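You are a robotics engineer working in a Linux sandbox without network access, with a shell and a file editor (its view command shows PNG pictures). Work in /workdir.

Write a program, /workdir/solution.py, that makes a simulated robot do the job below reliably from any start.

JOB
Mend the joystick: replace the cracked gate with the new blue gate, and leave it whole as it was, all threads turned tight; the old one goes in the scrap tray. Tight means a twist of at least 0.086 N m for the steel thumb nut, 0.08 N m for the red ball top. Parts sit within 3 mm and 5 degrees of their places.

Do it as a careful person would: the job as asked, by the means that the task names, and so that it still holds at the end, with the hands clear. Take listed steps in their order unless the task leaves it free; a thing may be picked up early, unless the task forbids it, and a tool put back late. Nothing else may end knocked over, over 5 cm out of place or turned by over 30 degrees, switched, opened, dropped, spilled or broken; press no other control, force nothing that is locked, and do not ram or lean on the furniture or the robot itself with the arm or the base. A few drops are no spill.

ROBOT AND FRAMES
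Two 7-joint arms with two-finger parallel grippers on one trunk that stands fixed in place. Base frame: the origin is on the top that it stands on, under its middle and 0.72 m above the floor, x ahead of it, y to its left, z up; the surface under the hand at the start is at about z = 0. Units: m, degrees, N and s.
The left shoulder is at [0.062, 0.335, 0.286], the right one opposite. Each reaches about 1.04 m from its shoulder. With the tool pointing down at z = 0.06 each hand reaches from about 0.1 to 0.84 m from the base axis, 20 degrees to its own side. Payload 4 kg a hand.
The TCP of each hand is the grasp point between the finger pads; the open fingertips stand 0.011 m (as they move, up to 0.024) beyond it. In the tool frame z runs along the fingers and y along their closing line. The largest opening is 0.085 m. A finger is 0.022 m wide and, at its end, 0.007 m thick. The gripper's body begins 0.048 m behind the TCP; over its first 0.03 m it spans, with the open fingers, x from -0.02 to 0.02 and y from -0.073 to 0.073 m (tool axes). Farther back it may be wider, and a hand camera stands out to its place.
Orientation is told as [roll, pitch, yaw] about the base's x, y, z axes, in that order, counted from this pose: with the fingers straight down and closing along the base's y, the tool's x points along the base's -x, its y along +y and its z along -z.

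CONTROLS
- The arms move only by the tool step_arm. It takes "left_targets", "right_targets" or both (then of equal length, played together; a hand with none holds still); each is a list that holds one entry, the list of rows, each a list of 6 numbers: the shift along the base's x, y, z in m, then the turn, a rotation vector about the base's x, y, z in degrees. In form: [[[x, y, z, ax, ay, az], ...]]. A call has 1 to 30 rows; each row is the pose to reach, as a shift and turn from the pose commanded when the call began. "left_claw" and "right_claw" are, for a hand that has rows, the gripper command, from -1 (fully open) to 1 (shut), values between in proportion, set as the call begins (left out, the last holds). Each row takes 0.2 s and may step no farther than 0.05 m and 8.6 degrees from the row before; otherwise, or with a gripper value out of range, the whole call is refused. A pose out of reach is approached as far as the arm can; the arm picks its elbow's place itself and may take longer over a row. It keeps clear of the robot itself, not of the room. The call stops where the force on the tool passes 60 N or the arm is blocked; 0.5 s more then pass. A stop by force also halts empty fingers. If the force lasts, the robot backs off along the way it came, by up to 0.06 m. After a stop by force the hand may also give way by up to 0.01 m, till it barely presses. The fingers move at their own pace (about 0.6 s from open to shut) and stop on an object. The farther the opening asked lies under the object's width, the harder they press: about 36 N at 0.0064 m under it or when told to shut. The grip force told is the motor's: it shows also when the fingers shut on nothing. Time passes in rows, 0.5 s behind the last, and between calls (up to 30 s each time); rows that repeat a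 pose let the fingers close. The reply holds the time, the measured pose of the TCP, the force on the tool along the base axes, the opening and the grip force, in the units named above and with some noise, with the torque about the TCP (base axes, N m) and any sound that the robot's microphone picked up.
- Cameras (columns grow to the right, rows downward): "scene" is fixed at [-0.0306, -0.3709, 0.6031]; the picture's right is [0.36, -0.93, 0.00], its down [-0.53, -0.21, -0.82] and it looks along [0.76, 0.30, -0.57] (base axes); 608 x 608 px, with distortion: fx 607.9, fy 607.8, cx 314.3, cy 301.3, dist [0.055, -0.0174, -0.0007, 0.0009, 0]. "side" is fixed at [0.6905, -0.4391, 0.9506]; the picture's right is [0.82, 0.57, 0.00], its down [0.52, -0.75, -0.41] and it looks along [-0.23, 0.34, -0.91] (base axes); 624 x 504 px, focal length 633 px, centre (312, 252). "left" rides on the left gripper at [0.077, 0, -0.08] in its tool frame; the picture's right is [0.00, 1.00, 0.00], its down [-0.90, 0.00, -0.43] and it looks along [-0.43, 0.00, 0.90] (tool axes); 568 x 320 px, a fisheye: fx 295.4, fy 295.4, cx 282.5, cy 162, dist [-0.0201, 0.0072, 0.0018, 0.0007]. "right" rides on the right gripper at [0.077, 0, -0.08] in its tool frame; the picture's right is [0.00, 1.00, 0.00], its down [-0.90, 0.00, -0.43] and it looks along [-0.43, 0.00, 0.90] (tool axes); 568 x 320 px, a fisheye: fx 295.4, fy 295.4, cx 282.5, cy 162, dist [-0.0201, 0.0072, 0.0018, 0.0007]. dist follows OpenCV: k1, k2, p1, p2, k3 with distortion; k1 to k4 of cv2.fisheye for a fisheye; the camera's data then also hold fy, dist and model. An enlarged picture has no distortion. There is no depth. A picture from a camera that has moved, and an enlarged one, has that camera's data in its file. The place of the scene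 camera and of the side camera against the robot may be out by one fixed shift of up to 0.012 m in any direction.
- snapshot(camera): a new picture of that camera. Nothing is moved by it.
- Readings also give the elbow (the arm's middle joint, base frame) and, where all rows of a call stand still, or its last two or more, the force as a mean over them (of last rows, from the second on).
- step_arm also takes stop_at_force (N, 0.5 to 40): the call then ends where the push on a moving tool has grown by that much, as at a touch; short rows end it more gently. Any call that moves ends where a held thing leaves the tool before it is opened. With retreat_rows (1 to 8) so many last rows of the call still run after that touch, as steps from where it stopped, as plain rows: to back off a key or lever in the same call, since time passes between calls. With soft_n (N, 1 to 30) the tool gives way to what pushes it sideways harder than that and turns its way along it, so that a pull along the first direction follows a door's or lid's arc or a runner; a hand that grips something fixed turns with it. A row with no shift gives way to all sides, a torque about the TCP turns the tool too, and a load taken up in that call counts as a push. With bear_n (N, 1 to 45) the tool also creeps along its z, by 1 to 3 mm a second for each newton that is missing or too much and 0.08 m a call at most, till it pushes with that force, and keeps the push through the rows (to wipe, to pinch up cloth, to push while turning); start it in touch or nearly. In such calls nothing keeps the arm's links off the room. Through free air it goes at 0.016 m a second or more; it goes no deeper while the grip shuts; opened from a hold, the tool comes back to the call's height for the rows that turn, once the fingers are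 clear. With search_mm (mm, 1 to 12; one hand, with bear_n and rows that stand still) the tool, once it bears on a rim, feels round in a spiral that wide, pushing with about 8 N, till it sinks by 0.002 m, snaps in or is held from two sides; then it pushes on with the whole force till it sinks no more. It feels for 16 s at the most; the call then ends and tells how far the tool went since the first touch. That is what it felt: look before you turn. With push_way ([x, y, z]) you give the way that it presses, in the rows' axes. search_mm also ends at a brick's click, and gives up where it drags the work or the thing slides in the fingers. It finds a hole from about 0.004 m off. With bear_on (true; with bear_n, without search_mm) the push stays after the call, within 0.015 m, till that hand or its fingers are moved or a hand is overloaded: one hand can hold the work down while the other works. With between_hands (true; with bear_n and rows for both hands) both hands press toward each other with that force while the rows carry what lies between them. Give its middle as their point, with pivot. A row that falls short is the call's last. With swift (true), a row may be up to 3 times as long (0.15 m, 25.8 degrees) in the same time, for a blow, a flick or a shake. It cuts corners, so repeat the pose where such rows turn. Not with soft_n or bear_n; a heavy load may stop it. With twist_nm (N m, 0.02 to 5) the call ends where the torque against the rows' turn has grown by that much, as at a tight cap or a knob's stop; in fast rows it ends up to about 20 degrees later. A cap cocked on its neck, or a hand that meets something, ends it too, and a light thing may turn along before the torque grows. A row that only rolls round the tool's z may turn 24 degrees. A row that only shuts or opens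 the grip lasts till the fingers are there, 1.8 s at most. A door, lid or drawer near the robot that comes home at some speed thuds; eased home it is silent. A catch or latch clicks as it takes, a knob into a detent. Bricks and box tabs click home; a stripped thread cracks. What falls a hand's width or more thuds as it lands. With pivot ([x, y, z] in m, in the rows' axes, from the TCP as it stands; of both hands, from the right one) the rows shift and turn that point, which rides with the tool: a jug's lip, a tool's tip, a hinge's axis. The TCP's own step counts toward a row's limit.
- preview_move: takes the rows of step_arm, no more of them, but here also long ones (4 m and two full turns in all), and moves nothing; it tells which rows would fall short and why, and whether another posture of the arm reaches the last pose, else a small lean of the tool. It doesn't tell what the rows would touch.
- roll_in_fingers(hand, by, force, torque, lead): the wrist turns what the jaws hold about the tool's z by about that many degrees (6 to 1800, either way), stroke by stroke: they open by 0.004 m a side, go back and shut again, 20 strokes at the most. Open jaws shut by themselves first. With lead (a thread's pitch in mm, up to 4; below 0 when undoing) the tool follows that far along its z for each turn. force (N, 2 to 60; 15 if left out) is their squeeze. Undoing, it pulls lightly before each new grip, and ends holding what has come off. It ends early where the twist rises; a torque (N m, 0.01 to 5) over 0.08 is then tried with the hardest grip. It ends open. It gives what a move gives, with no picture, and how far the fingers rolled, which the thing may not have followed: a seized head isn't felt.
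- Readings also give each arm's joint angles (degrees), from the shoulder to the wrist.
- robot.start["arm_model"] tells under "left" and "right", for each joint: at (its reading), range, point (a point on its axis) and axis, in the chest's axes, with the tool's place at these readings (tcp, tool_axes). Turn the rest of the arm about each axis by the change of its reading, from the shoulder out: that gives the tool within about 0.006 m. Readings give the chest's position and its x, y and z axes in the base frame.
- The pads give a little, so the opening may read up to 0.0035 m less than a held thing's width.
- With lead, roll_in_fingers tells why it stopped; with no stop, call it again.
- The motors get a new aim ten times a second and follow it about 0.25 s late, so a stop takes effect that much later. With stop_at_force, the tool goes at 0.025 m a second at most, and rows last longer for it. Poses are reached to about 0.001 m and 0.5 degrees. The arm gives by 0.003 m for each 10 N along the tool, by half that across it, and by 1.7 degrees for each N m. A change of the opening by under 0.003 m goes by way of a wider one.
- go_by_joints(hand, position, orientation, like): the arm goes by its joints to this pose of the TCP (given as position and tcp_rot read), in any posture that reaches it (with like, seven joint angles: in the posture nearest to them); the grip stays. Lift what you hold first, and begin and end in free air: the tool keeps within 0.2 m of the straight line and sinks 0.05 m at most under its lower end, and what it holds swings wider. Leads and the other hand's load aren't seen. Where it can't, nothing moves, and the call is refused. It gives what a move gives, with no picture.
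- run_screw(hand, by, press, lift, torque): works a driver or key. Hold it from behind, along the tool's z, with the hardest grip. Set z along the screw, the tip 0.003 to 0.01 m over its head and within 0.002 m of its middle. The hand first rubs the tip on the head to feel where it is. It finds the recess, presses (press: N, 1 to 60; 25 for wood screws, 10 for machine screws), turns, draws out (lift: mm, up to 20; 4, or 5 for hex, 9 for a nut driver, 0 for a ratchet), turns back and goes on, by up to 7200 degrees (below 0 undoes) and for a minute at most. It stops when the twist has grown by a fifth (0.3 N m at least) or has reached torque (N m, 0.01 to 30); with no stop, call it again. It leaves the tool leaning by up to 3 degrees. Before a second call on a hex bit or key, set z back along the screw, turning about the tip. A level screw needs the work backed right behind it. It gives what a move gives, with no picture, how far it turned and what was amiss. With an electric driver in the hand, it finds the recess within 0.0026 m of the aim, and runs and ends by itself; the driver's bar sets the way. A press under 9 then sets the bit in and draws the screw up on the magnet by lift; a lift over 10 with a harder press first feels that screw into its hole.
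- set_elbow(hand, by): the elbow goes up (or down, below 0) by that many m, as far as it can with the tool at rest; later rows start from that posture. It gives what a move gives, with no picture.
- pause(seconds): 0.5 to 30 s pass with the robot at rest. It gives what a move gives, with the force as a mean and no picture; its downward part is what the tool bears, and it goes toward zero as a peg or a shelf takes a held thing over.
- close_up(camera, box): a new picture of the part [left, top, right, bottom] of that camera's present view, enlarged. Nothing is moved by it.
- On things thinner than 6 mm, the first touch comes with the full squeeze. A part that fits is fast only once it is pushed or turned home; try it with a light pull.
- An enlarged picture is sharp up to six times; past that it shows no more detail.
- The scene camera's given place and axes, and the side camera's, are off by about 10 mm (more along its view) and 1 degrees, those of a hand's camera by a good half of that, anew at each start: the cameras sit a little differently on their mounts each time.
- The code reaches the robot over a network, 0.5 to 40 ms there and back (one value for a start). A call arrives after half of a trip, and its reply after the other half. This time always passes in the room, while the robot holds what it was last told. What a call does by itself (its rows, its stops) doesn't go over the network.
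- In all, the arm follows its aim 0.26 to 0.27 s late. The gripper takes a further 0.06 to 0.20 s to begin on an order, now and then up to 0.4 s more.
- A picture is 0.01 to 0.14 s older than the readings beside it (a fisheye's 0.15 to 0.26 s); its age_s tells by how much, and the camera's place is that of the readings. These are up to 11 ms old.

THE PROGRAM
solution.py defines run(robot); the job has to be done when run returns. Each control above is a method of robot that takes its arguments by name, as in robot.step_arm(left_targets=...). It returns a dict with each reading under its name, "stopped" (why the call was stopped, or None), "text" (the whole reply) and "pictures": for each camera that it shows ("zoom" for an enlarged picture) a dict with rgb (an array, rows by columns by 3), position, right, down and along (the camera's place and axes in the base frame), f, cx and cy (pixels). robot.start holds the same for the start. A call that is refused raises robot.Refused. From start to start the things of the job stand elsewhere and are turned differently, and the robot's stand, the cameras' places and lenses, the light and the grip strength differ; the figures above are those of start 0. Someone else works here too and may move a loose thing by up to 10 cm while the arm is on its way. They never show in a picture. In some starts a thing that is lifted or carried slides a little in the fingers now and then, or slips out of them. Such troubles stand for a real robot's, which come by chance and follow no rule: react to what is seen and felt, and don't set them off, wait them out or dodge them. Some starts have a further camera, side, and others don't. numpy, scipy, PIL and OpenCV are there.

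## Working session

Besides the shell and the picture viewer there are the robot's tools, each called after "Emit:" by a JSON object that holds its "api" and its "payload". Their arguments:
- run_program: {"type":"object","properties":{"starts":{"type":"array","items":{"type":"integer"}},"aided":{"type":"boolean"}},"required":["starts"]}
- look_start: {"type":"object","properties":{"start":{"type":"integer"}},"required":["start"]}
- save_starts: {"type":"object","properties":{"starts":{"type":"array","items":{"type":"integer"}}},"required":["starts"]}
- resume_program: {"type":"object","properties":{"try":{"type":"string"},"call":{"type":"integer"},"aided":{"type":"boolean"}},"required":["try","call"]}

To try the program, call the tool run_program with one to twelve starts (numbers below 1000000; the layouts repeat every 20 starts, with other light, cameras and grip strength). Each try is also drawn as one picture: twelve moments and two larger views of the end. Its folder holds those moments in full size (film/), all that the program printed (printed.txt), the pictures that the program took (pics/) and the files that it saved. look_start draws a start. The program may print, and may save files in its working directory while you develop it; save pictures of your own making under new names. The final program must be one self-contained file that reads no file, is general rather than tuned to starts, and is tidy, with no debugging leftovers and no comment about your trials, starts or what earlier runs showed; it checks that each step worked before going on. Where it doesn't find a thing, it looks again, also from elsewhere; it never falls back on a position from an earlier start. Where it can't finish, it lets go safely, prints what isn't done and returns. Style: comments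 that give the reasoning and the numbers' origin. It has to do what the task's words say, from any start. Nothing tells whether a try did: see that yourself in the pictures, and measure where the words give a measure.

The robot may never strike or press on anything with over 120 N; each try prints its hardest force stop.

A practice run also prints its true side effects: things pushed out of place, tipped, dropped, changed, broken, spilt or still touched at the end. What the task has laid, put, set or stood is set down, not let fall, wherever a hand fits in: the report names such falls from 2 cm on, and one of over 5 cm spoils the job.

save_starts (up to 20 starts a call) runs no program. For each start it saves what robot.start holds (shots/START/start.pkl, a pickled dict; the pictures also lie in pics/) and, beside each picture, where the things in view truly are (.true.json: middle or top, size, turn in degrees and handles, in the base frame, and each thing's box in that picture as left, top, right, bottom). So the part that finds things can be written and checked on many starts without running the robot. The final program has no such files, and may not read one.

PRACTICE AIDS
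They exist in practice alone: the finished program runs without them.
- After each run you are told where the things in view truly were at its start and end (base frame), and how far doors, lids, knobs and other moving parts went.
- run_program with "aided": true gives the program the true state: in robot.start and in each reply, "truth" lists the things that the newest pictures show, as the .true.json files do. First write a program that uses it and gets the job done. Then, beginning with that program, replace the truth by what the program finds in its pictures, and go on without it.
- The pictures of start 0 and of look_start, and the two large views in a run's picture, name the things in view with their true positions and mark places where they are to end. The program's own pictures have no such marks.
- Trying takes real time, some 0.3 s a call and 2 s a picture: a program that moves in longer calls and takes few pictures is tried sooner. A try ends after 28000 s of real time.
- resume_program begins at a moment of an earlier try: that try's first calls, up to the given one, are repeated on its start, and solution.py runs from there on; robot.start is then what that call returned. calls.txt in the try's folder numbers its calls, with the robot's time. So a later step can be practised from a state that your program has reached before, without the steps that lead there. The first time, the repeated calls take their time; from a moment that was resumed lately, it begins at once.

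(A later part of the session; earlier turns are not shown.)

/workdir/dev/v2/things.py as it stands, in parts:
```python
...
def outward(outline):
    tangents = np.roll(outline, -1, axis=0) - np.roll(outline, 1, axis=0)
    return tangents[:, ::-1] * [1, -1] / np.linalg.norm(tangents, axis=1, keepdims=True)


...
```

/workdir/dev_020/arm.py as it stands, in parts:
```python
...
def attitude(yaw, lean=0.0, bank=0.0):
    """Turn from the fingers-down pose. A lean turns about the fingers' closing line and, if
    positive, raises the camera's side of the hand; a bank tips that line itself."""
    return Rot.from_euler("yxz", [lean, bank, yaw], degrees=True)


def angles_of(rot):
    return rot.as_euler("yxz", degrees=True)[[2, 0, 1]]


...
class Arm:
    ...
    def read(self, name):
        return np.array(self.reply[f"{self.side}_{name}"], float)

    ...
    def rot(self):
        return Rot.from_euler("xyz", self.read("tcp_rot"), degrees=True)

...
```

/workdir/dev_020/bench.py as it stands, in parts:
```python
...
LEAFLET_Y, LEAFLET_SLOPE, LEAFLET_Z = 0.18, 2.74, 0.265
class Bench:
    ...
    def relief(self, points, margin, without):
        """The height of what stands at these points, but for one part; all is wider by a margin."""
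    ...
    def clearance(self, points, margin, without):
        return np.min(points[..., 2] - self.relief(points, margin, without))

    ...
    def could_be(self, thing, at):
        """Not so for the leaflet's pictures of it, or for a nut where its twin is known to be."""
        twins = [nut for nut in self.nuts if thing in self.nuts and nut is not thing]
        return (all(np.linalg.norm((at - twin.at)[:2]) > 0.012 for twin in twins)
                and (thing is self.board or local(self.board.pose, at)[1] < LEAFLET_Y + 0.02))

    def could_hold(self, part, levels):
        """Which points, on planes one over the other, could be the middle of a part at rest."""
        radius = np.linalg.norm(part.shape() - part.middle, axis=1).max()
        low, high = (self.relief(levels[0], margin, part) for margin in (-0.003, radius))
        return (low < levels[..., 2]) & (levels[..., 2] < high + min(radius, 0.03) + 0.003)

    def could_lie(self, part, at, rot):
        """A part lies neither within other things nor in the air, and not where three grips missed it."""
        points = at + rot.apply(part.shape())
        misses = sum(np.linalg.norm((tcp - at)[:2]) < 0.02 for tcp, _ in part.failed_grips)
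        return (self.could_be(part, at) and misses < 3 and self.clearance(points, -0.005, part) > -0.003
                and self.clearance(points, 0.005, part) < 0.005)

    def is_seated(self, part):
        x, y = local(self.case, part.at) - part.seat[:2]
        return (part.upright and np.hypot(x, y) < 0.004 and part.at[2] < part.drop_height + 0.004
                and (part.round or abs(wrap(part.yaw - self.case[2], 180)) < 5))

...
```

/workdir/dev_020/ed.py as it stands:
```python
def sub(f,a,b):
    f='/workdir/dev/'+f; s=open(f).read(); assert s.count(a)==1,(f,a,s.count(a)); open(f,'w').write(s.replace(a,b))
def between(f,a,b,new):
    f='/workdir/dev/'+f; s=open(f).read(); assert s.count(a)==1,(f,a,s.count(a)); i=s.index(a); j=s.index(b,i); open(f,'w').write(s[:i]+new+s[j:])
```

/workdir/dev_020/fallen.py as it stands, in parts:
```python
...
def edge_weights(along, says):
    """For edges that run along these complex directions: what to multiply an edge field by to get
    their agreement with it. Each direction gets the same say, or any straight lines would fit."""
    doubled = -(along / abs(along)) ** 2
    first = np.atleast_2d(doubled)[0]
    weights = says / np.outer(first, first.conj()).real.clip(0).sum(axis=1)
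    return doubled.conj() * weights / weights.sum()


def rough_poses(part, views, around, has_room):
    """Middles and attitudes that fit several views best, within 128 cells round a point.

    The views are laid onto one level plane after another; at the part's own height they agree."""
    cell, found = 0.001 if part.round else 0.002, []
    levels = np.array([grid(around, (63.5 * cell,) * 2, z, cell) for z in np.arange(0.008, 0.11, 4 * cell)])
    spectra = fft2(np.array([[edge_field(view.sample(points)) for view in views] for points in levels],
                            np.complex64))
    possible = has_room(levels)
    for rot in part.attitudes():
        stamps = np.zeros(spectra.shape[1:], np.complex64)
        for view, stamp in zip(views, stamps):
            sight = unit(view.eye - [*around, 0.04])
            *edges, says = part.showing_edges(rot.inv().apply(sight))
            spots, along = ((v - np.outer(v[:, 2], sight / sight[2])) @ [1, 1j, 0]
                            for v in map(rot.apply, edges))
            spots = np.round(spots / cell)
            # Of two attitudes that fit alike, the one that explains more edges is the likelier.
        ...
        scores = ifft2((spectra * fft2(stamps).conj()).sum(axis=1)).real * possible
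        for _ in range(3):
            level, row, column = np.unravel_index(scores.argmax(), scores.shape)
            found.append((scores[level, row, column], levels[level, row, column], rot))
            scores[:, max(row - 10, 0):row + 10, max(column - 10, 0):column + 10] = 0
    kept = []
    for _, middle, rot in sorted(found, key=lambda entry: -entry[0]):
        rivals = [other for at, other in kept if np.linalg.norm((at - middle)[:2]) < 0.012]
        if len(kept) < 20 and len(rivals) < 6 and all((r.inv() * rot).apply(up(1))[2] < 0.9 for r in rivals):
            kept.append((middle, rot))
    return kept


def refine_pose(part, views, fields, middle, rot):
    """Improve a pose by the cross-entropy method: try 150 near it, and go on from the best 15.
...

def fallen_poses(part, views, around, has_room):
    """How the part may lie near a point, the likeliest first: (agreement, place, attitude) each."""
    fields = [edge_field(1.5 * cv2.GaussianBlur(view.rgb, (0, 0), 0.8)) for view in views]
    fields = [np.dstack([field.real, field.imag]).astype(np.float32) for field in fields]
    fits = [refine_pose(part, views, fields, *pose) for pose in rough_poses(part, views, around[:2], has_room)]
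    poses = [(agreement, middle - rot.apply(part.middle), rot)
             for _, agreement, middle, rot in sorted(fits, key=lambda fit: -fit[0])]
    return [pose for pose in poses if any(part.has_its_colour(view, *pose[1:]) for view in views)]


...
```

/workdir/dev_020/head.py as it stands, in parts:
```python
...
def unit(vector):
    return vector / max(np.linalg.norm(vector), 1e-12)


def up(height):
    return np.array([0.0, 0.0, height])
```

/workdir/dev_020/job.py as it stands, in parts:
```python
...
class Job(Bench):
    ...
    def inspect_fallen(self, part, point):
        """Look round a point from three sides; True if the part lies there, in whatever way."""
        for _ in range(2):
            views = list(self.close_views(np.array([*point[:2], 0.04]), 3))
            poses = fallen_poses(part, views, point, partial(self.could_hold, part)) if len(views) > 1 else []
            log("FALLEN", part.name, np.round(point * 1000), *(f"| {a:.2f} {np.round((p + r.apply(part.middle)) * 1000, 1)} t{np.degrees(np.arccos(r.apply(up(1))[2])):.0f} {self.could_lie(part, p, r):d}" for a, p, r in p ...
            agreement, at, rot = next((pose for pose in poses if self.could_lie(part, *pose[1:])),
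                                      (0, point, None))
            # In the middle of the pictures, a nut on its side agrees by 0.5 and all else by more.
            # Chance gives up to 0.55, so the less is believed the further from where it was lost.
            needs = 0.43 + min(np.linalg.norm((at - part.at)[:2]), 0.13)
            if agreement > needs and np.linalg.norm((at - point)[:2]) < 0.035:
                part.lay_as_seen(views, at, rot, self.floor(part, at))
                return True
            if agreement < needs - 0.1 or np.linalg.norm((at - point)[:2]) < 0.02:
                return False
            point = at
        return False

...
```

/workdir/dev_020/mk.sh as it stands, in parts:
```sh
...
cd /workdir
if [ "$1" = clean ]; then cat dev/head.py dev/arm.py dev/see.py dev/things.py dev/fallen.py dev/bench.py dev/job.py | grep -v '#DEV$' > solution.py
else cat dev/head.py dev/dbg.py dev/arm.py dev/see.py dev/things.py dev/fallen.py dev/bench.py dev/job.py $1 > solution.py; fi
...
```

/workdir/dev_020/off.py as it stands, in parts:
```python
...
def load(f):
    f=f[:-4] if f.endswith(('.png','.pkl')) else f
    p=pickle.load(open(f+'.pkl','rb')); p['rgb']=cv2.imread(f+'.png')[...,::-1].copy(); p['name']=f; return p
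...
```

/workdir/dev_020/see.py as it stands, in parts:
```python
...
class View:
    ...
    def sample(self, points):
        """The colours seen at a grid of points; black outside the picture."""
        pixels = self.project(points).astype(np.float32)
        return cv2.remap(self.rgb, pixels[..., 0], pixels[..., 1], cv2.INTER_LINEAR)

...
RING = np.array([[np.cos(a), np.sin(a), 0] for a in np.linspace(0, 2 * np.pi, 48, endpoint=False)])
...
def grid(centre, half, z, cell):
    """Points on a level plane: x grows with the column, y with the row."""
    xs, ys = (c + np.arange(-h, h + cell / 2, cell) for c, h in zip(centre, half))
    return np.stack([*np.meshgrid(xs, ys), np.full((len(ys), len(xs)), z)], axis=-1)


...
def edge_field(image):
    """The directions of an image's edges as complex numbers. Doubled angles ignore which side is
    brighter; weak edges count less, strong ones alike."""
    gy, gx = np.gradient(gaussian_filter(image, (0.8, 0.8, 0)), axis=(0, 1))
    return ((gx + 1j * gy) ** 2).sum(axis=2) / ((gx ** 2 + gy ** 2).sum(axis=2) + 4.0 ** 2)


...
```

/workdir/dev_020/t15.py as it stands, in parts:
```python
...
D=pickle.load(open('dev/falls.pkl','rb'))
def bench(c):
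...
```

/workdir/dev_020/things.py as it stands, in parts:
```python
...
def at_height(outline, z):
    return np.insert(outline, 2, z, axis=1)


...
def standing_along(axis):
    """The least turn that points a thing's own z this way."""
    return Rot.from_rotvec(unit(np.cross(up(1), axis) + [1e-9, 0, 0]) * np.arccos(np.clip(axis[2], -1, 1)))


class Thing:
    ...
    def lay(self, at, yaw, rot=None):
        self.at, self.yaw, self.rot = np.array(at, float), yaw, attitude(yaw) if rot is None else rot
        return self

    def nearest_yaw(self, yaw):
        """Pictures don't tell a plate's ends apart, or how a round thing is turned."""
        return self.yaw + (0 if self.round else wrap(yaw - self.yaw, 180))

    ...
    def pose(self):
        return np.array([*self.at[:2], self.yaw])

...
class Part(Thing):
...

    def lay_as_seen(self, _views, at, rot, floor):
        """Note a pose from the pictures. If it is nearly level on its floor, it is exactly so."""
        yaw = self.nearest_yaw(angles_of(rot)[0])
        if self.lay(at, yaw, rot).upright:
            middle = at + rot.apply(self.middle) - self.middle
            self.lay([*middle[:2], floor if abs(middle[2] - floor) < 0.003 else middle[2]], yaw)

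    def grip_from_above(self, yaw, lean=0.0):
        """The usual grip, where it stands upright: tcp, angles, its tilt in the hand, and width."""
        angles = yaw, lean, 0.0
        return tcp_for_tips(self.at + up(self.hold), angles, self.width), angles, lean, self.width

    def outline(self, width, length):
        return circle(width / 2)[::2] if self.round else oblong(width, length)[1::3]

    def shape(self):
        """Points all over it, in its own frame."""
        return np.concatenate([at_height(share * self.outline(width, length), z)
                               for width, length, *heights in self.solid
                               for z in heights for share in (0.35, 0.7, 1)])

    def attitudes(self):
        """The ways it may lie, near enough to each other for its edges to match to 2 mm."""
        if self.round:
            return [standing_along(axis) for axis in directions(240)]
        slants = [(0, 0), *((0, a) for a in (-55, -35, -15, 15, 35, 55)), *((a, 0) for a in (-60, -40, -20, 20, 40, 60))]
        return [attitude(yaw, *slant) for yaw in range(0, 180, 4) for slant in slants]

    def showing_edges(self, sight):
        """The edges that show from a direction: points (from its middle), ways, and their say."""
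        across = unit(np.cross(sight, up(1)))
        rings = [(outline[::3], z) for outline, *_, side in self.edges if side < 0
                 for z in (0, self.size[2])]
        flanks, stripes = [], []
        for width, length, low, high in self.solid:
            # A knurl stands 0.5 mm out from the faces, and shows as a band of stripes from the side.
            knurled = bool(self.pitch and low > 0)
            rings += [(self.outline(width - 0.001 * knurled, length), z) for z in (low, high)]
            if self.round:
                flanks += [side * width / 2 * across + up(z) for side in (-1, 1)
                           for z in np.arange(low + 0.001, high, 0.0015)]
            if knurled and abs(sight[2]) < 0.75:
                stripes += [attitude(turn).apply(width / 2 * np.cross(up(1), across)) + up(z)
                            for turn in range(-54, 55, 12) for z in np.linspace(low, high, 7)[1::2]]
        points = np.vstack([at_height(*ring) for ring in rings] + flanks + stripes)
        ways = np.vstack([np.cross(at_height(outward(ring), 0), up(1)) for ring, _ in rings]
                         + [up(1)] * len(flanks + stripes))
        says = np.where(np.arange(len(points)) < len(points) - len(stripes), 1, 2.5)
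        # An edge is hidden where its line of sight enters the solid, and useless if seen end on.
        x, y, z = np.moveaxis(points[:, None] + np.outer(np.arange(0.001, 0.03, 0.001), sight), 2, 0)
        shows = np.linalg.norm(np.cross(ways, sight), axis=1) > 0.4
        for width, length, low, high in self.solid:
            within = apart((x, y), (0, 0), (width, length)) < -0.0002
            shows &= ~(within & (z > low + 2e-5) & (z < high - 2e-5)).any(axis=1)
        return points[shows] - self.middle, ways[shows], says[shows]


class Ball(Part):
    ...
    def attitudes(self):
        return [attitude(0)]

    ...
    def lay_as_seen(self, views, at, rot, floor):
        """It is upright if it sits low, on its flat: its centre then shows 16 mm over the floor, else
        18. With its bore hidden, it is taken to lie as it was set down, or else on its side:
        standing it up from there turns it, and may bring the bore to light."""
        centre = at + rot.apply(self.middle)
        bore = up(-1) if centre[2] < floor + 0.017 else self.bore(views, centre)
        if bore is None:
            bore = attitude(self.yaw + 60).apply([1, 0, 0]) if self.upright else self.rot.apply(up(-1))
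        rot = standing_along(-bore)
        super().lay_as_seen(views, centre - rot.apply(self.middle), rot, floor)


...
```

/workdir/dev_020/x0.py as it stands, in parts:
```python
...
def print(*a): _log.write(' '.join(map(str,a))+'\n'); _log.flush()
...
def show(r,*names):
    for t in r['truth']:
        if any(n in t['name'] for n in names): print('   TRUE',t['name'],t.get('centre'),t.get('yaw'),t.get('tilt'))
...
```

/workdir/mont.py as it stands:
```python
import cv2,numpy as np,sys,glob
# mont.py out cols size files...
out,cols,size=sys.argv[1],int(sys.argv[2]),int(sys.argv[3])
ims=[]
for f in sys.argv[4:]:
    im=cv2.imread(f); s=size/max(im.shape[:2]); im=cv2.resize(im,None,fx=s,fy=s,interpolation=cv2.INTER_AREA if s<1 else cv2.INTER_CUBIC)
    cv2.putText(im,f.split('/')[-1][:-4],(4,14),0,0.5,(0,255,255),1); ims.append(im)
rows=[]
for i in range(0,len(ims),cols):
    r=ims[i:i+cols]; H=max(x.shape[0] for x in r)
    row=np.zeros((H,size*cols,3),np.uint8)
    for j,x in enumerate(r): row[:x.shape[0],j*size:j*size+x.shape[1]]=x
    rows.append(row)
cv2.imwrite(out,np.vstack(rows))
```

View /tmp/m.png

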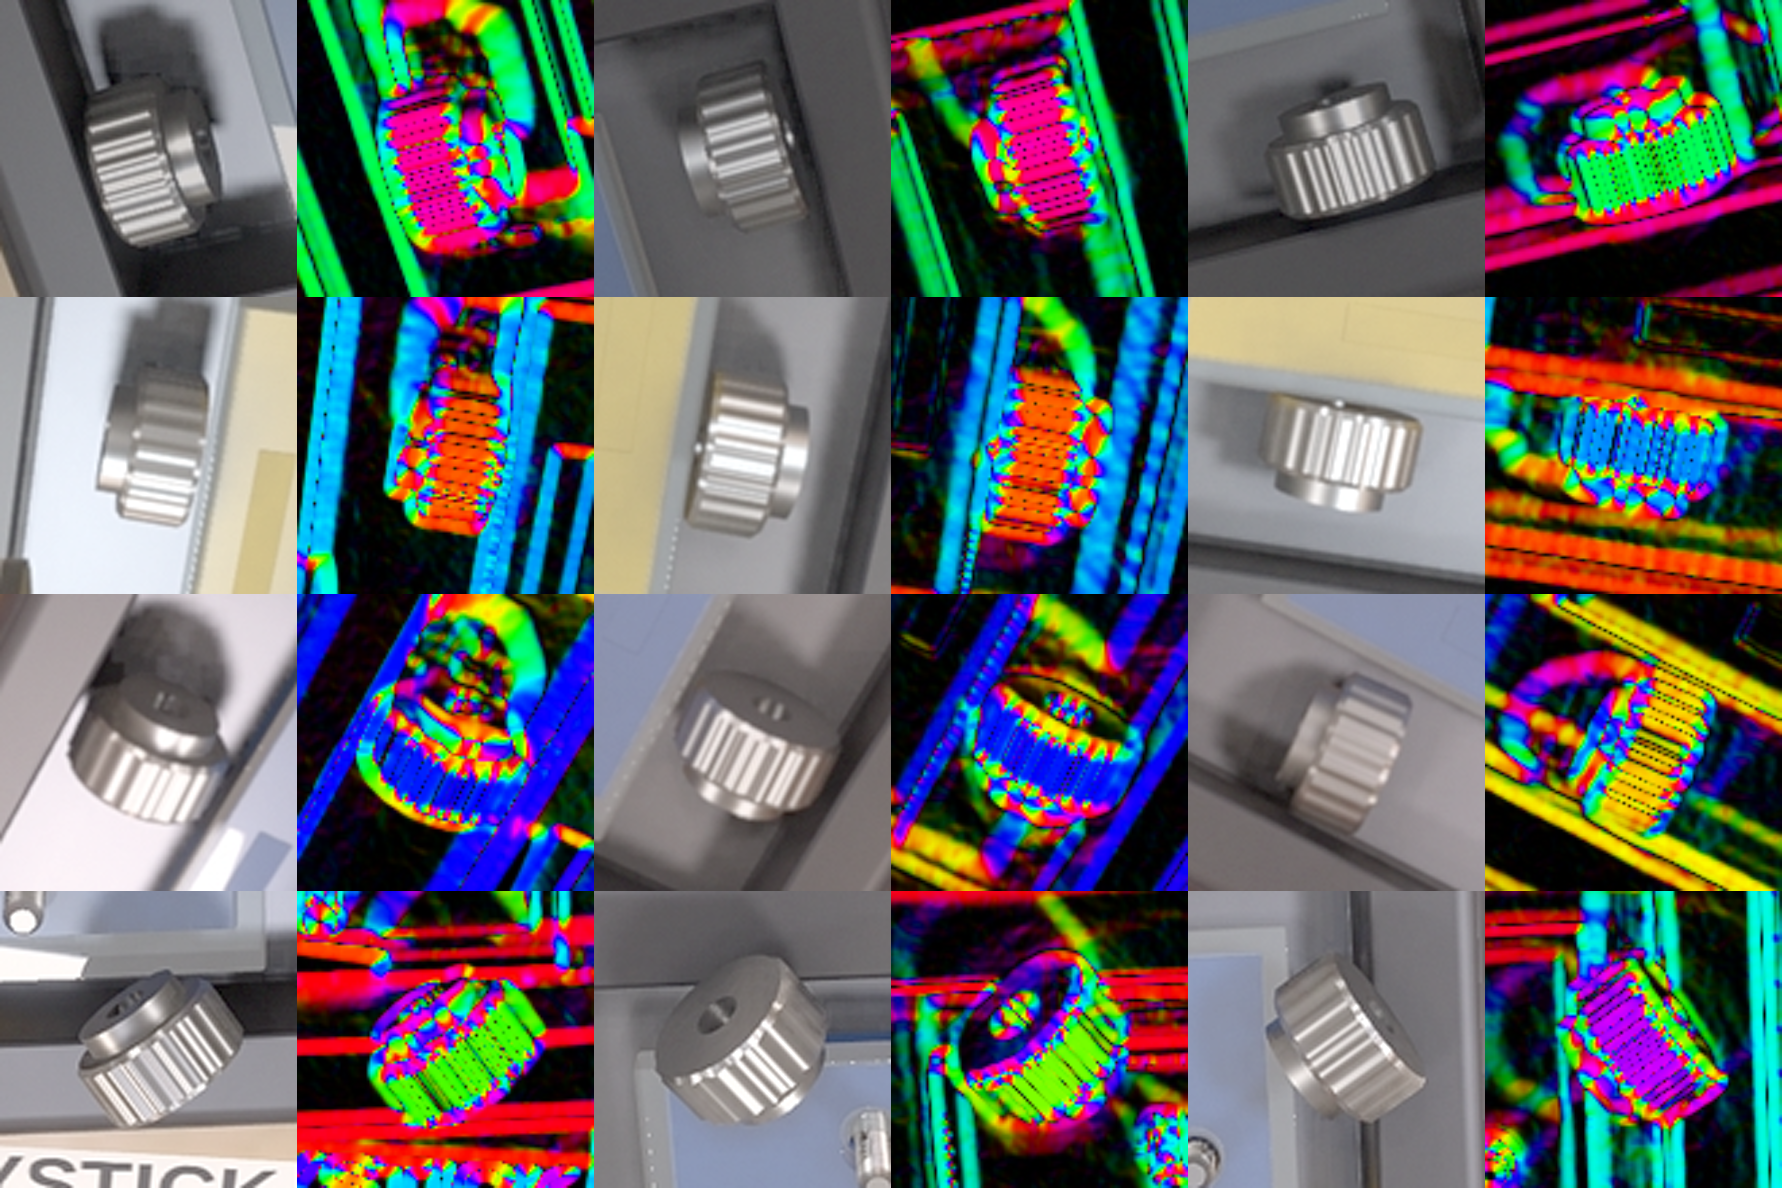

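```bash
cd /workdir && export OMP_NUM_THREADS=1 && pkill -f t15.py; cat > /tmp/e.py <<'P'
import sys; sys.path.insert(0,'/workdir/dev')
from ed import *
between('things.py','''        across = unit(np.cross(sight, up(1)))
        rings = [(outline''','''        # An edge is hidden''','''        across = unit(np.cross(sight, up(1)))
        rings = [(outline[::3], z) for outline, *_, side in self.edges if side < 0
                 for z in (0, self.size[2])]
        lines = []  # points of edges that run along its axis, each with its say
        for width, length, low, high in self.solid:
            # A knurl stands 0.5 mm out from the faces. From the side it shows as a band of stripes,
            # and stripes that go on beside the band speak against a pose.
            knurled = bool(self.pitch and low > 0)
            rings += [(self.outline(width - 0.001 * knurled, length), z) for z in (low, high)]
            if self.round:
                lines += [[*side * width / 2 * across + up(z), 1] for side in (-1, 1)
                          for z in np.arange(low + 0.001, high, 0.0015)]
            if knurled and abs(sight[2]) < 0.75:
                for z in np.linspace(low + ZIN, high - ZIN, 3):
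                    lines += [[*attitude(turn).apply(width / 2 * np.cross(up(1), across)) + up(z), SAY]
                              for turn in np.degrees(np.arcsin(np.linspace(-EXT, EXT, 10)))]
                    lines += [[*side * (width / 2 + gap) * across + up(z), -NEG] for side in (-1, 1) for gap in (0.0015, 0.003)]
        lines = np.reshape(lines, (-1, 4))
        points = np.vstack([at_height(*ring) for ring in rings] + [lines[:, :3]])
        ways = np.vstack([np.cross(at_height(outward(ring), 0), up(1)) for ring, _ in rings] + [up(1)] * len(lines))
        says = np.concatenate([np.ones(len(points) - len(lines)), lines[:, 3]])
''')
sub('fallen.py','weights / weights.sum()','weights / weights.clip(0).sum()')
P
python3 /tmp/e.py; cat > dev/t19.py <<'P'
import sys,os; ARG=sys.argv[1:]; sys.argv=['x','none']; exec(open('dev/t15.py').read())
ZIN,SAY,EXT,NEG=0.0015,2.5,0.81,0
exec(ARG[1] if len(ARG)>1 else '')
for i in map(int,ARG[0].split(',')):
    c=D[i]; j,part,views=bench(c); tc,ty,tilt=c['T'][c['key']]
    if i in (65,66): LEAFLET_Y=0.3
    t0=time.time(); res=fallen_poses(part,views,c['point'],j) if 'has_room' not in fallen_poses.__code__.co_varnames else fallen_poses(part,views,c['point'],partial(j.could_hold,part)); t1=time.time()
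    mid=lambda at,r: at+r.apply(part.middle)
    res=[r for r in res if j.could_lie(part,*r[1:])]; LEAFLET_Y=0.18
    print(i,c['run'][-3:],c['name'][:5],'t%d'%tilt,'%.0fs'%(t1-t0),'|'.join(f" {s:.2f} e{np.linalg.norm(mid(m,r)-tc)*1000:.1f} t{np.degrees(np.arccos(r.apply(up(1))[2])):.0f} " for s,m,r in res[:3]),flush=True)
P
C=7,8,9,10,27,29,37,38,56,57,65,66,94; (python3 dev/t19.py $C "NEG=4;EXT=0.9" > /tmp/a.txt 2>&1 &) ; python3 dev/t19.py $C "NEG=4;EXT=0.9;ZIN=0.001;SAY=4" > /tmp/b.txt 2>&1; sleep 5; paste /tmp/a.txt /tmp/b.txt | column -t -s$'\t'
```

```text
bash: column: command not found
```

```bash
cd /workdir; cat /tmp/a.txt; echo; cat /tmp/b.txt
```

```text
7 201 secon t90 17s  0.66 e3.8 t94 | 0.44 e6.4 t80 | 0.43 e1.7 t146 
8 201 secon t90 17s  0.50 e2.9 t76 | 0.49 e7.9 t77 | 0.46 e10.7 t77 
9 201 secon t90 16s  0.55 e0.9 t93 | 0.44 e2.7 t74 | 0.38 e24.3 t99 
10 201 secon t90 17s  0.57 e0.5 t93 | 0.48 e2.2 t85 | 0.39 e23.9 t99 
27 205 secon t70 14s  0.41 e5.6 t155 | 0.41 e3.1 t147 | 0.43 e4.8 t162 
29 205 secon t51 16s  0.57 e0.3 t56 | 0.57 e0.4 t56 | 0.49 e0.6 t48 
37 207 first t90 16s  0.41 e2.7 t168 | 0.41 e2.7 t168 | 0.37 e3.2 t173 
38 207 first t90 14s  0.40 e2.8 t167 | 0.37 e2.1 t176 | 0.36 e3.4 t171 
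56 210 first t90 13s  0.51 e2.7 t86 | 0.44 e2.2 t175 | 0.43 e0.8 t165 
57 210 first t90 14s  0.52 e1.2 t90 | 0.42 e3.6 t161 | 0.37 e3.9 t154 
65 211 secon t90 13s  0.43 e2.9 t139 | 0.43 e5.5 t163 | 0.40 e5.1 t148 
66 211 secon t90 13s  0.47 e2.8 t128 | 0.52 e2.3 t18 | 0.37 e5.8 t126 
94 215 first t78 14s  0.59 e1.2 t79 | 0.56 e1.2 t79 | 0.50 e3.2 t103 

7 201 secon t90 17s  0.59 e4.0 t101 | 0.52 e8.1 t82 | 0.49 e5.7 t97 
8 201 secon t90 16s  0.49 e2.3 t73 | 0.43 e3.6 t169 | 0.41 e3.5 t167 
9 201 secon t90 14s  0.49 e0.9 t82 | 0.46 e1.5 t92 | 0.38 e3.6 t158 
10 201 secon t90 17s  0.49 e1.6 t81 | 0.47 e1.9 t97 | 0.42 e2.0 t164 
27 205 secon t70 13s  0.41 e3.7 t152 | 0.40 e11.0 t58 | 0.43 e4.8 t162 
29 205 secon t51 14s  0.51 e0.3 t55 | 0.43 e0.6 t48 | 0.32 e3.9 t132 
37 207 first t90 14s  0.41 e2.7 t168 | 0.41 e2.7 t168 | 0.41 e2.6 t169 
38 207 first t90 15s  0.40 e2.8 t167 | 0.37 e2.1 t176 | 0.37 e2.5 t163 
56 210 first t90 13s  0.50 e2.8 t92 | 0.45 e2.1 t174 | 0.44 e2.2 t175 
57 210 first t90 13s  0.42 e3.6 t161 | 0.37 e2.4 t143 | 0.35 e3.9 t152 
65 211 secon t90 14s  0.43 e2.9 t139 | 0.43 e5.5 t163 | 0.37 e6.3 t88 
66 211 secon t90 12s  0.47 e2.8 t128 | 0.52 e2.4 t19 | 0.43 e5.8 t126 
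94 215 first t78 15s  0.45 e1.0 t101 | 0.45 e0.9 t72 | 0.44 e1.3 t70 
```

```bash
cd /workdir && export OMP_NUM_THREADS=1 && cat > dev/t20.py <<'P'
import sys,os; ARG=sys.argv[1:]; sys.argv=['x','none']; exec(open('dev/t15.py').read())
ZIN,SAY,EXT,NEG=0.0015,2.5,0.81,0
exec(ARG[1] if len(ARG)>1 else '')
for i in map(int,ARG[0].split(',')):
    c=D[i]; j,part,views=bench(c); tc,ty,tilt=c['T'][c['key']]
    LEAFLET_Y=0.3
    fields = [edge_field(1.5 * cv2.GaussianBlur(view.rgb, (0, 0), 0.8)) for view in views]
    fields = [np.dstack([field.real, field.imag]).astype(np.float32) for field in fields]
    res=sorted([refine_pose(part,views,fields,tc,attitude(y,tilt)) for y in range(0,360,20)],key=lambda r:-r[0])
    ax=res[0][3].apply(up(1))
    print(i,'t%d'%tilt,'off %.0f'%(np.linalg.norm((tc-c['point'])[:2])*1000),'|'.join(f" {k:.2f} {s:.2f} e{np.linalg.norm(m-tc)*1000:.1f} t{np.degrees(np.arccos(r.apply(up(1))[2])):.0f} a{np.degrees(np.arccos(np.clip(r.apply(up(1))@ax,-1,1))):.0f}" for k,s,m,r in res[:4]),flush=True)
    R=rough_poses(part,views,c['point'][:2],partial(j.could_hold,part))
    print('     rough',[(n,round(np.linalg.norm(m-tc)*1000),round(np.degrees(np.arccos(np.clip(r.apply(up(1))@ax,-1,1))))) for n,(m,r) in enumerate(R) if np.linalg.norm(m-tc)<0.012])
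P
C=7,8,27,37,56,57,65,66; (python3 dev/t20.py $C "NEG=4;EXT=0.9" > /tmp/a.txt 2>&1 &) ; python3 dev/t20.py $C  > /tmp/b.txt 2>&1; sleep 5; cat /tmp/a.txt; echo; cat /tmp/b.txt
```

```text
7 t90 off 11  3.77 0.66 e3.5 t92 a0| 3.75 0.66 e1.5 t90 a178| 3.75 0.66 e1.7 t92 a176| 3.71 0.65 e3.7 t90 a2
     rough [(0, 3, 98), (1, 7, 12), (2, 5, 90), (3, 10, 15), (4, 4, 92), (6, 6, 72), (9, 11, 167), (11, 9, 165), (17, 12, 123)]
Traceback (most recent call last):
  File "/workdir/dev/t20.py", line 5, in <module>
    c=D[i]; j,part,views=bench(c); tc,ty,tilt=c['T'][c['key']]
                         ~~~~~^^^
  File "<string>", line 8, in bench
  File "<string>", line 5, in layout
  File "<string>", line 17, in __init__
  File "<string>", line 86, in __init__
AttributeError: 'list' object has no attribute 'start'. Did you mean: 'sort'?

7 t90 off 11  3.78 0.66 e3.7 t92 a0| 3.65 0.64 e2.2 t92 a176| 3.65 0.64 e1.4 t92 a176| 3.60 0.63 e1.4 t93 a175
     rough [(0, 3, 98), (1, 7, 12), (3, 5, 90), (4, 5, 98), (5, 7, 175), (6, 4, 92), (18, 11, 82)]
Traceback (most recent call last):
  File "/workdir/dev/t20.py", line 5, in <module>
    c=D[i]; j,part,views=bench(c); tc,ty,tilt=c['T'][c['key']]
                         ~~~~~^^^
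  File "<string>", line 8, in bench
  File "<string>", line 5, in layout
  File "<string>", line 17, in __init__
  File "<string>", line 86, in __init__
AttributeError: 'list' object has no attribute 'start'. Did you mean: 'sort'?
```

```bash
cd /workdir && export OMP_NUM_THREADS=1 && sed -i 's/    R=rough/    RR=rough/; s/enumerate(R)/enumerate(RR)/' dev/t20.py; C=8,27,37,56,57,65,66; (python3 dev/t20.py $C "NEG=4;EXT=0.9" > /tmp/a.txt 2>&1 &) ; python3 dev/t20.py $C  > /tmp/b.txt 2>&1; sleep 5; cat /tmp/a.txt; echo; cat /tmp/b.txt
```

```text
8 t90 off 18  3.78 0.66 e3.7 t91 a0| 3.74 0.65 e3.8 t90 a0| 3.72 0.65 e3.8 t90 a1| 3.72 0.65 e3.8 t91 a0
     rough [(0, 5, 99), (4, 4, 76), (5, 9, 23), (6, 3, 72), (7, 5, 167), (14, 11, 91)]
27 t70 off 6  2.98 0.52 e1.5 t72 a0| 2.96 0.52 e1.3 t73 a2| 2.93 0.51 e1.2 t73 a1| 2.92 0.51 e1.4 t72 a1
     rough [(0, 3, 90), (1, 5, 100), (2, 4, 125), (3, 6, 81), (4, 5, 73), (7, 4, 76)]
37 t90 off 9  2.26 0.38 e0.6 t90 a0| 2.09 0.36 e0.5 t89 a1| 2.05 0.36 e5.6 t71 a19| 2.05 0.35 e1.6 t90 a2
     rough [(0, 5, 90), (2, 11, 80), (3, 6, 83), (4, 6, 118), (5, 6, 106), (6, 6, 77), (14, 10, 102)]
56 t90 off 11  3.25 0.57 e1.4 t85 a0| 3.19 0.56 e1.2 t86 a1| 3.16 0.55 e1.2 t83 a2| 3.13 0.54 e1.2 t85 a0
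     rough [(0, 4, 85), (1, 5, 112), (2, 3, 117), (3, 4, 79), (4, 4, 169), (5, 4, 92), (9, 10, 171), (11, 11, 16)]
57 t90 off 11  3.21 0.56 e1.5 t89 a0| 3.13 0.54 e1.8 t88 a1| 3.13 0.55 e2.5 t88 a2| 3.10 0.54 e2.9 t87 a2
     rough [(0, 4, 81), (1, 4, 87), (2, 5, 107), (3, 9, 165), (4, 3, 81), (6, 4, 84), (14, 9, 19), (15, 6, 101)]
65 t90 off 20  2.49 0.43 e3.1 t96 a0| 2.45 0.42 e3.9 t97 a1| 2.45 0.42 e3.6 t96 a1| 2.41 0.41 e3.5 t96 a1
     rough [(0, 6, 47), (1, 5, 101), (2, 4, 131), (3, 6, 95), (4, 7, 66), (5, 4, 79), (10, 10, 56), (16, 9, 121)]
66 t90 off 20  2.70 0.45 e11.3 t106 a0| 2.67 0.44 e8.2 t102 a4| 2.62 0.43 e7.8 t106 a2| 2.58 0.43 e3.9 t100 a7
     rough [(0, 6, 36), (1, 3, 97), (2, 3, 126), (3, 6, 66), (4, 3, 96), (5, 9, 63), (7, 6, 68), (13, 10, 56), (16, 8, 20), (17, 12, 137)]

8 t90 off 18  3.65 0.64 e3.8 t90 a0| 3.62 0.63 e3.4 t89 a1| 3.60 0.63 e3.8 t90 a0| 3.55 0.62 e3.8 t90 a1
     rough [(0, 5, 96), (1, 8, 8), (2, 6, 107), (3, 11, 173), (5, 4, 76), (6, 3, 73), (7, 5, 81), (13, 11, 8)]
27 t70 off 6  3.23 0.56 e1.4 t71 a0| 3.21 0.56 e1.8 t73 a3| 3.20 0.56 e1.6 t73 a3| 3.14 0.55 e1.0 t71 a3
     rough [(0, 3, 91), (1, 5, 102), (2, 2, 10), (3, 4, 126), (5, 5, 75), (6, 6, 79), (8, 11, 125)]
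37 t90 off 9  3.15 0.54 e0.7 t90 a0| 3.15 0.54 e0.9 t91 a1| 3.12 0.53 e0.7 t91 a0| 3.08 0.52 e1.1 t91 a1
     rough [(0, 5, 90), (1, 5, 118), (5, 5, 8), (6, 6, 77), (7, 5, 174), (9, 6, 83), (15, 10, 29)]
56 t90 off 11  3.43 0.60 e2.2 t89 a0| 3.41 0.59 e2.2 t89 a0| 3.41 0.59 e2.1 t90 a0| 3.30 0.57 e2.2 t91 a2
     rough [(0, 4, 81), (1, 5, 107), (2, 3, 113), (3, 4, 87), (4, 5, 165), (5, 4, 84), (15, 10, 8), (18, 10, 165)]
57 t90 off 11  3.28 0.57 e4.1 t95 a0| 3.27 0.57 e2.7 t89 a176| 3.25 0.57 e3.8 t87 a179| 3.23 0.57 e2.9 t87 a178
     rough [(0, 4, 95), (1, 4, 89), (2, 5, 69), (3, 5, 11), (4, 3, 96), (6, 9, 173), (9, 12, 11)]
65 t90 off 20  2.80 0.48 e3.1 t98 a0| 2.80 0.48 e2.8 t97 a0| 2.80 0.47 e3.6 t97 a0| 2.50 0.44 e1.3 t82 a15
     rough [(0, 6, 71), (1, 6, 46), (2, 5, 103), (3, 4, 132), (4, 6, 93), (5, 7, 64), (6, 6, 178), (7, 8, 7), (8, 7, 77), (13, 7, 109), (14, 12, 62), (18, 10, 138)]
66 t90 off 20  2.83 0.47 e4.0 t103 a0| 2.83 0.47 e2.7 t103 a1| 2.82 0.47 e3.8 t103 a1| 2.79 0.46 e2.7 t102 a2
     rough [(0, 6, 40), (1, 3, 93), (2, 3, 122), (3, 6, 69), (4, 3, 95), (5, 9, 64), (6, 6, 72), (7, 7, 13), (8, 8, 138), (16, 12, 61)]
```

```bash
cd /workdir && export OMP_NUM_THREADS=1 && cat > /tmp/e.py <<'P'
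import sys; sys.path.insert(0,'/workdir/dev')
from ed import *
between('fallen.py','def rough_poses','    for rot in part.attitudes()','''def rough_poses(part, views, around, bench):
    """Middles and attitudes that fit several views best, within 128 cells round a point.

    The views are laid onto one level plane after another; at the part's own height they agree.
    Edges are found at twice that fineness, at which a knurl's stripes still show."""
    cell, found = 0.001 if part.round else 0.002, []
    heights = np.arange(0.008, 0.11, 4 * cell)
    levels, fine = (np.array([grid(around, (64 * cell - size / 2,) * 2, z, size) for z in heights])
                    for size in (cell, cell / FINE))
    fields = np.array([[edge_field(view.sample(points)) for view in views] for points in fine], np.complex64)
    spectra = fft2(gaussian_filter(fields, BLUR, axes=(2, 3)).reshape(len(fine), -1, 128, FINE, 128, FINE).mean(axis=(3, 5)))
    possible = bench.could_hold(part, levels)
''')
between('fallen.py','''        if len(kept) < 20 and''','''    return kept''','''        if (len(kept) < 20 and len(rivals) < 6 and all((r.inv() * rot).apply(up(1))[2] < 0.9 for r in rivals)
                and bench.could_rest(part, middle - rot.apply(part.middle), rot, SLACK * cell)):
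            kept.append((middle, rot))
''')
sub('fallen.py','def fallen_poses(part, views, around, has_room)','def fallen_poses(part, views, around, bench)')
sub('fallen.py','around[:2], has_room)]','around[:2], bench)]')
between('bench.py','    def could_lie(','    def is_seated','''    def could_rest(self, part, at, rot, slack):
        """A part lies neither within other things nor in the air, and is held up on all sides."""
        points = at + rot.apply(part.shape())
        props = points[points[:, 2] - self.relief(points, 0.008, part) < slack + 0.002]
        reaches = (props - at - rot.apply(part.middle)) @ RING[::6].T
        return (len(props) > 0 and reaches.max(axis=0).min() > -0.005
                and self.clearance(points, -0.005, part) > -slack)

    def could_lie(self, part, at, rot):
        """Nor does it lie where three grips have missed it."""
        misses = sum(np.linalg.norm((tcp - at)[:2]) < 0.02 for tcp, _ in part.failed_grips)
        return self.could_be(part, at) and misses < 3 and self.could_rest(part, at, rot, 0.003)

''')
sub('job.py','partial(self.could_hold, part)) if','self) if')
P
python3 /tmp/e.py; sed -i 's/^ZIN,SAY,EXT,NEG=.*/ZIN,SAY,EXT,NEG,FINE,BLUR,SLACK=0.0015,2.5,0.81,0,2,1,6/' dev/t19.py dev/t20.py; sed -i 's/partial(j.could_hold,part))/j)/' dev/t15.py dev/t20.py
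C=7,8,9,10,27,29,37,38,56,57,65,66,94; (python3 dev/t19.py $C "NEG=2;EXT=0.85" > /tmp/a.txt 2>&1 &) ; python3 dev/t19.py 12,13,14,43,44,69,78,79,88,92,93,1 "FINE=1;BLUR=0" > /tmp/b.txt 2>&1; sleep 15; cat /tmp/a.txt; echo; cat /tmp/b.txt
```

```text
7 201 secon t90 17s  0.64 e3.6 t92 | 0.63 e1.6 t91 | 0.58 e1.6 t95 
8 201 secon t90 15s  0.64 e3.7 t91 | 0.61 e1.5 t90 | 0.59 e1.9 t96 
9 201 secon t90 20s  0.51 e0.8 t93 | 0.44 e5.4 t106 | 0.44 e2.0 t83 
10 201 secon t90 16s  0.53 e0.6 t93 | 0.47 e2.4 t83 | 0.43 e4.2 t71 
27 205 secon t70 15s  0.52 e1.7 t72 | 0.42 e2.3 t97 | 0.42 e3.4 t148 
29 205 secon t51 18s  0.53 e0.2 t56 | 0.53 e0.3 t56 | 0.35 e4.4 t129 
37 207 first t90 19s  0.45 e0.5 t91 | 0.41 e2.6 t80 | 0.42 e2.7 t168 
38 207 first t90 20s  0.42 e8.0 t111 | 0.42 e0.5 t92 | 0.40 e2.8 t167 
56 210 first t90 20s  0.57 e2.2 t89 | 0.54 e1.2 t84 | 0.51 e2.9 t85 
57 210 first t90 20s  0.53 e4.2 t96 | 0.53 e5.2 t96 | 0.47 e3.8 t94 
65 211 secon t90 17s  0.49 e1.6 t41 | 0.43 e5.5 t163 | 0.33 e4.2 t121 
66 211 secon t90 18s  0.43 e1.7 t75 | 0.41 e9.1 t51 | 0.35 e10.2 t124 

12 202 gate  t52 15s  0.57 e0.4 t53 | 0.39 e55.2 t71 | 0.30 e90.1 t8 
13 202 gate  t50 15s  0.37 e70.6 t78 | 0.33 e72.4 t79 | 0.31 e67.0 t76 
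14 202 gate  t50 14s  0.39 e69.8 t77 | 0.33 e77.5 t79 | 0.28 e60.9 t76 
43 208 gate  t45 17s  0.66 e0.9 t45 | 0.30 e88.5 t113 | 0.22 e49.8 t3 
44 208 gate  t45 16s  0.65 e1.0 t45 | 0.38 e60.1 t69 | 0.33 e43.1 t64 
69 212 gate  t30 16s  0.62 e2.1 t31 | 0.25 e80.3 t19 | 0.26 e75.8 t75 
78 213 gate  t24 16s  0.68 e1.0 t24 | 0.67 e1.1 t24 | 0.31 e92.4 t88 
79 213 gate  t24 18s  0.69 e1.2 t24 | 0.68 e1.2 t24 | 0.32 e71.0 t78 
88 215 blue  t35 17s  0.84 e1.7 t36 | 0.82 e1.2 t36 | 0.66 e0.8 t31 
92 215 gate  t0 20s  0.63 e0.6 t0 | 0.28 e59.3 t58 | 0.16 e72.5 t62 
93 215 gate  t0 19s  0.28 e58.4 t54 | 0.26 e19.2 t4 | 0.24 e54.1 t63 
1 200 gate  t0 19s  0.70 e0.6 t0 | 0.59 e1.4 t3 | 0.55 e1.9 t4 
```

```bash
cd /workdir && python3 - <<'P'
import pickle,os
D=pickle.load(open('dev/falls.pkl','rb'))
os.system('python3 mont.py /tmp/m.png 3 420 '+' '.join(p+'.png' for i in (12,13,65) for p in D[i]['pics']))
for i in (12,13,14): print(D[i]['point'],D[i]['T'][D[i]['key']])
P
```

```text
[ 0.532 -0.257  0.063] (array([ 0.519, -0.277,  0.032]), 57.0, 52.0)
[ 0.52  -0.275  0.03 ] (array([ 0.518, -0.278,  0.031]), 55.0, 50.0)
[ 0.52  -0.276  0.03 ] (array([ 0.518, -0.278,  0.031]), 55.0, 50.0)
```

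View /tmp/m.png

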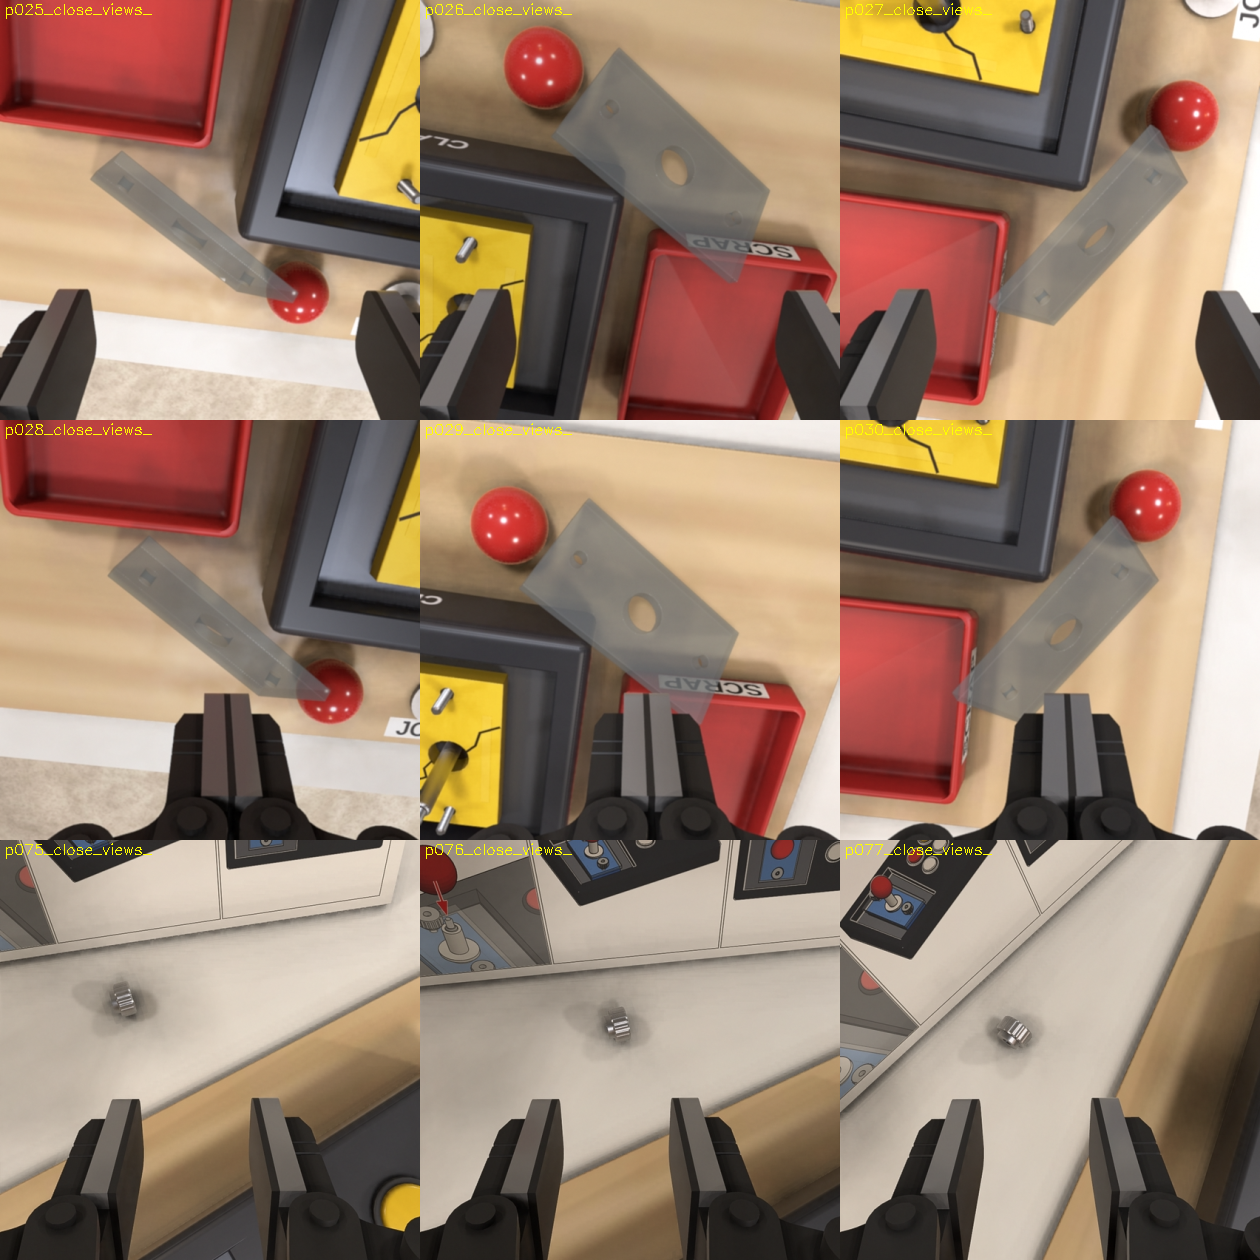

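```bash
cd /workdir && export OMP_NUM_THREADS=1 && cat > /tmp/e.py <<'P'
import sys; sys.path.insert(0,'/workdir/dev')
from ed import *
between('things.py','        slants = [(0, 0)','        return [attitude(yaw, *slant)','''        slants = sorted({slant for a in range(-60, 61, 12) for slant in ((0, a), (a, 0))})
''')
between('things.py','    def lay_as_seen(self, _views','    def grip_from_above','''    def levelled(self, middle, rot):
        """Its place and attitude, given its middle's. What is seen nearly level is exactly so."""
        if rot.apply(up(1))[2] > np.cos(np.radians(15 if self.round else 5)):
            rot = attitude(angles_of(rot)[0])
        return middle - rot.apply(self.middle), rot

    def lay_as_seen(self, _views, at, rot, floor):
        """Note a pose from the pictures. The height of its floor is known better than they tell."""
        self.lay(at, self.nearest_yaw(angles_of(rot)[0]), rot)
        if self.upright and abs(at[2] - floor) < 0.003:
            self.lay([*at[:2], floor], self.yaw)

''')
sub('things.py','''        rot = standing_along(-bore)
        super().lay_as_seen(views, centre - rot.apply(self.middle), rot, floor)''','''        super().lay_as_seen(views, *self.levelled(centre, standing_along(-bore)), floor)''')
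sub('fallen.py','(agreement, middle - rot.apply(part.middle), rot)','(agreement, *part.levelled(middle, rot))')
P
python3 /tmp/e.py; (python3 dev/t19.py 12,13,14,43,44,69,78,93 "FINE=2;BLUR=1.5" > /tmp/a.txt 2>&1 &) ; python3 dev/t19.py 12,13,14,43,44,69,78,93 "FINE=1;BLUR=0" > /tmp/b.txt 2>&1; sleep 10; cat /tmp/a.txt; echo; cat /tmp/b.txt
```

```text
12 202 gate  t52 22s  0.57 e0.4 t53 | 0.34 e61.7 t70 | 0.31 e90.0 t7 
13 202 gate  t50 23s  0.56 e0.9 t51 | 0.37 e70.6 t78 | 0.32 e82.0 t88 
14 202 gate  t50 21s  0.37 e68.1 t81 | 0.33 e77.3 t88 | 0.32 e67.0 t77 
43 208 gate  t45 21s  0.66 e0.9 t45 | 0.24 e43.4 t26 | 0.24 e50.1 t0 
44 208 gate  t45 22s  0.65 e0.9 t45 | 0.30 e45.3 t65 | 0.25 e61.7 t71 
69 212 gate  t30 22s  0.61 e1.9 t31 | 0.38 e81.0 t85 | 0.39 e80.6 t85 
78 213 gate  t24 27s  0.68 e1.0 t24 | 0.68 e1.0 t24 | 0.36 e59.0 t80 
93 215 gate  t0 27s  0.61 e1.9 t0 | 0.45 e100.0 t48 | 0.33 e82.3 t104 

12 202 gate  t52 27s  0.57 e0.4 t53 | 0.39 e55.2 t71 | 0.30 e90.0 t7 
13 202 gate  t50 21s  0.56 e1.0 t51 | 0.37 e70.6 t78 | 0.27 e90.0 t12 
14 202 gate  t50 20s  0.57 e1.2 t51 | 0.37 e68.1 t81 | 0.28 e88.0 t26 
43 208 gate  t45 21s  0.66 e0.9 t45 | 0.20 e106.9 t40 | 0.17 e76.7 t50 
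44 208 gate  t45 21s  0.64 e1.0 t45 | 0.33 e43.1 t64 | 0.20 e54.2 t7 
69 212 gate  t30 27s  0.61 e1.9 t31 | 0.40 e74.0 t104 | 0.34 e86.2 t78 
78 213 gate  t24 24s  0.69 e1.0 t24 | 0.68 e1.0 t24 | 0.36 e57.9 t81 
93 215 gate  t0 27s  0.61 e1.9 t0 | 0.28 e58.4 t54 | 0.25 e19.6 t0 
```

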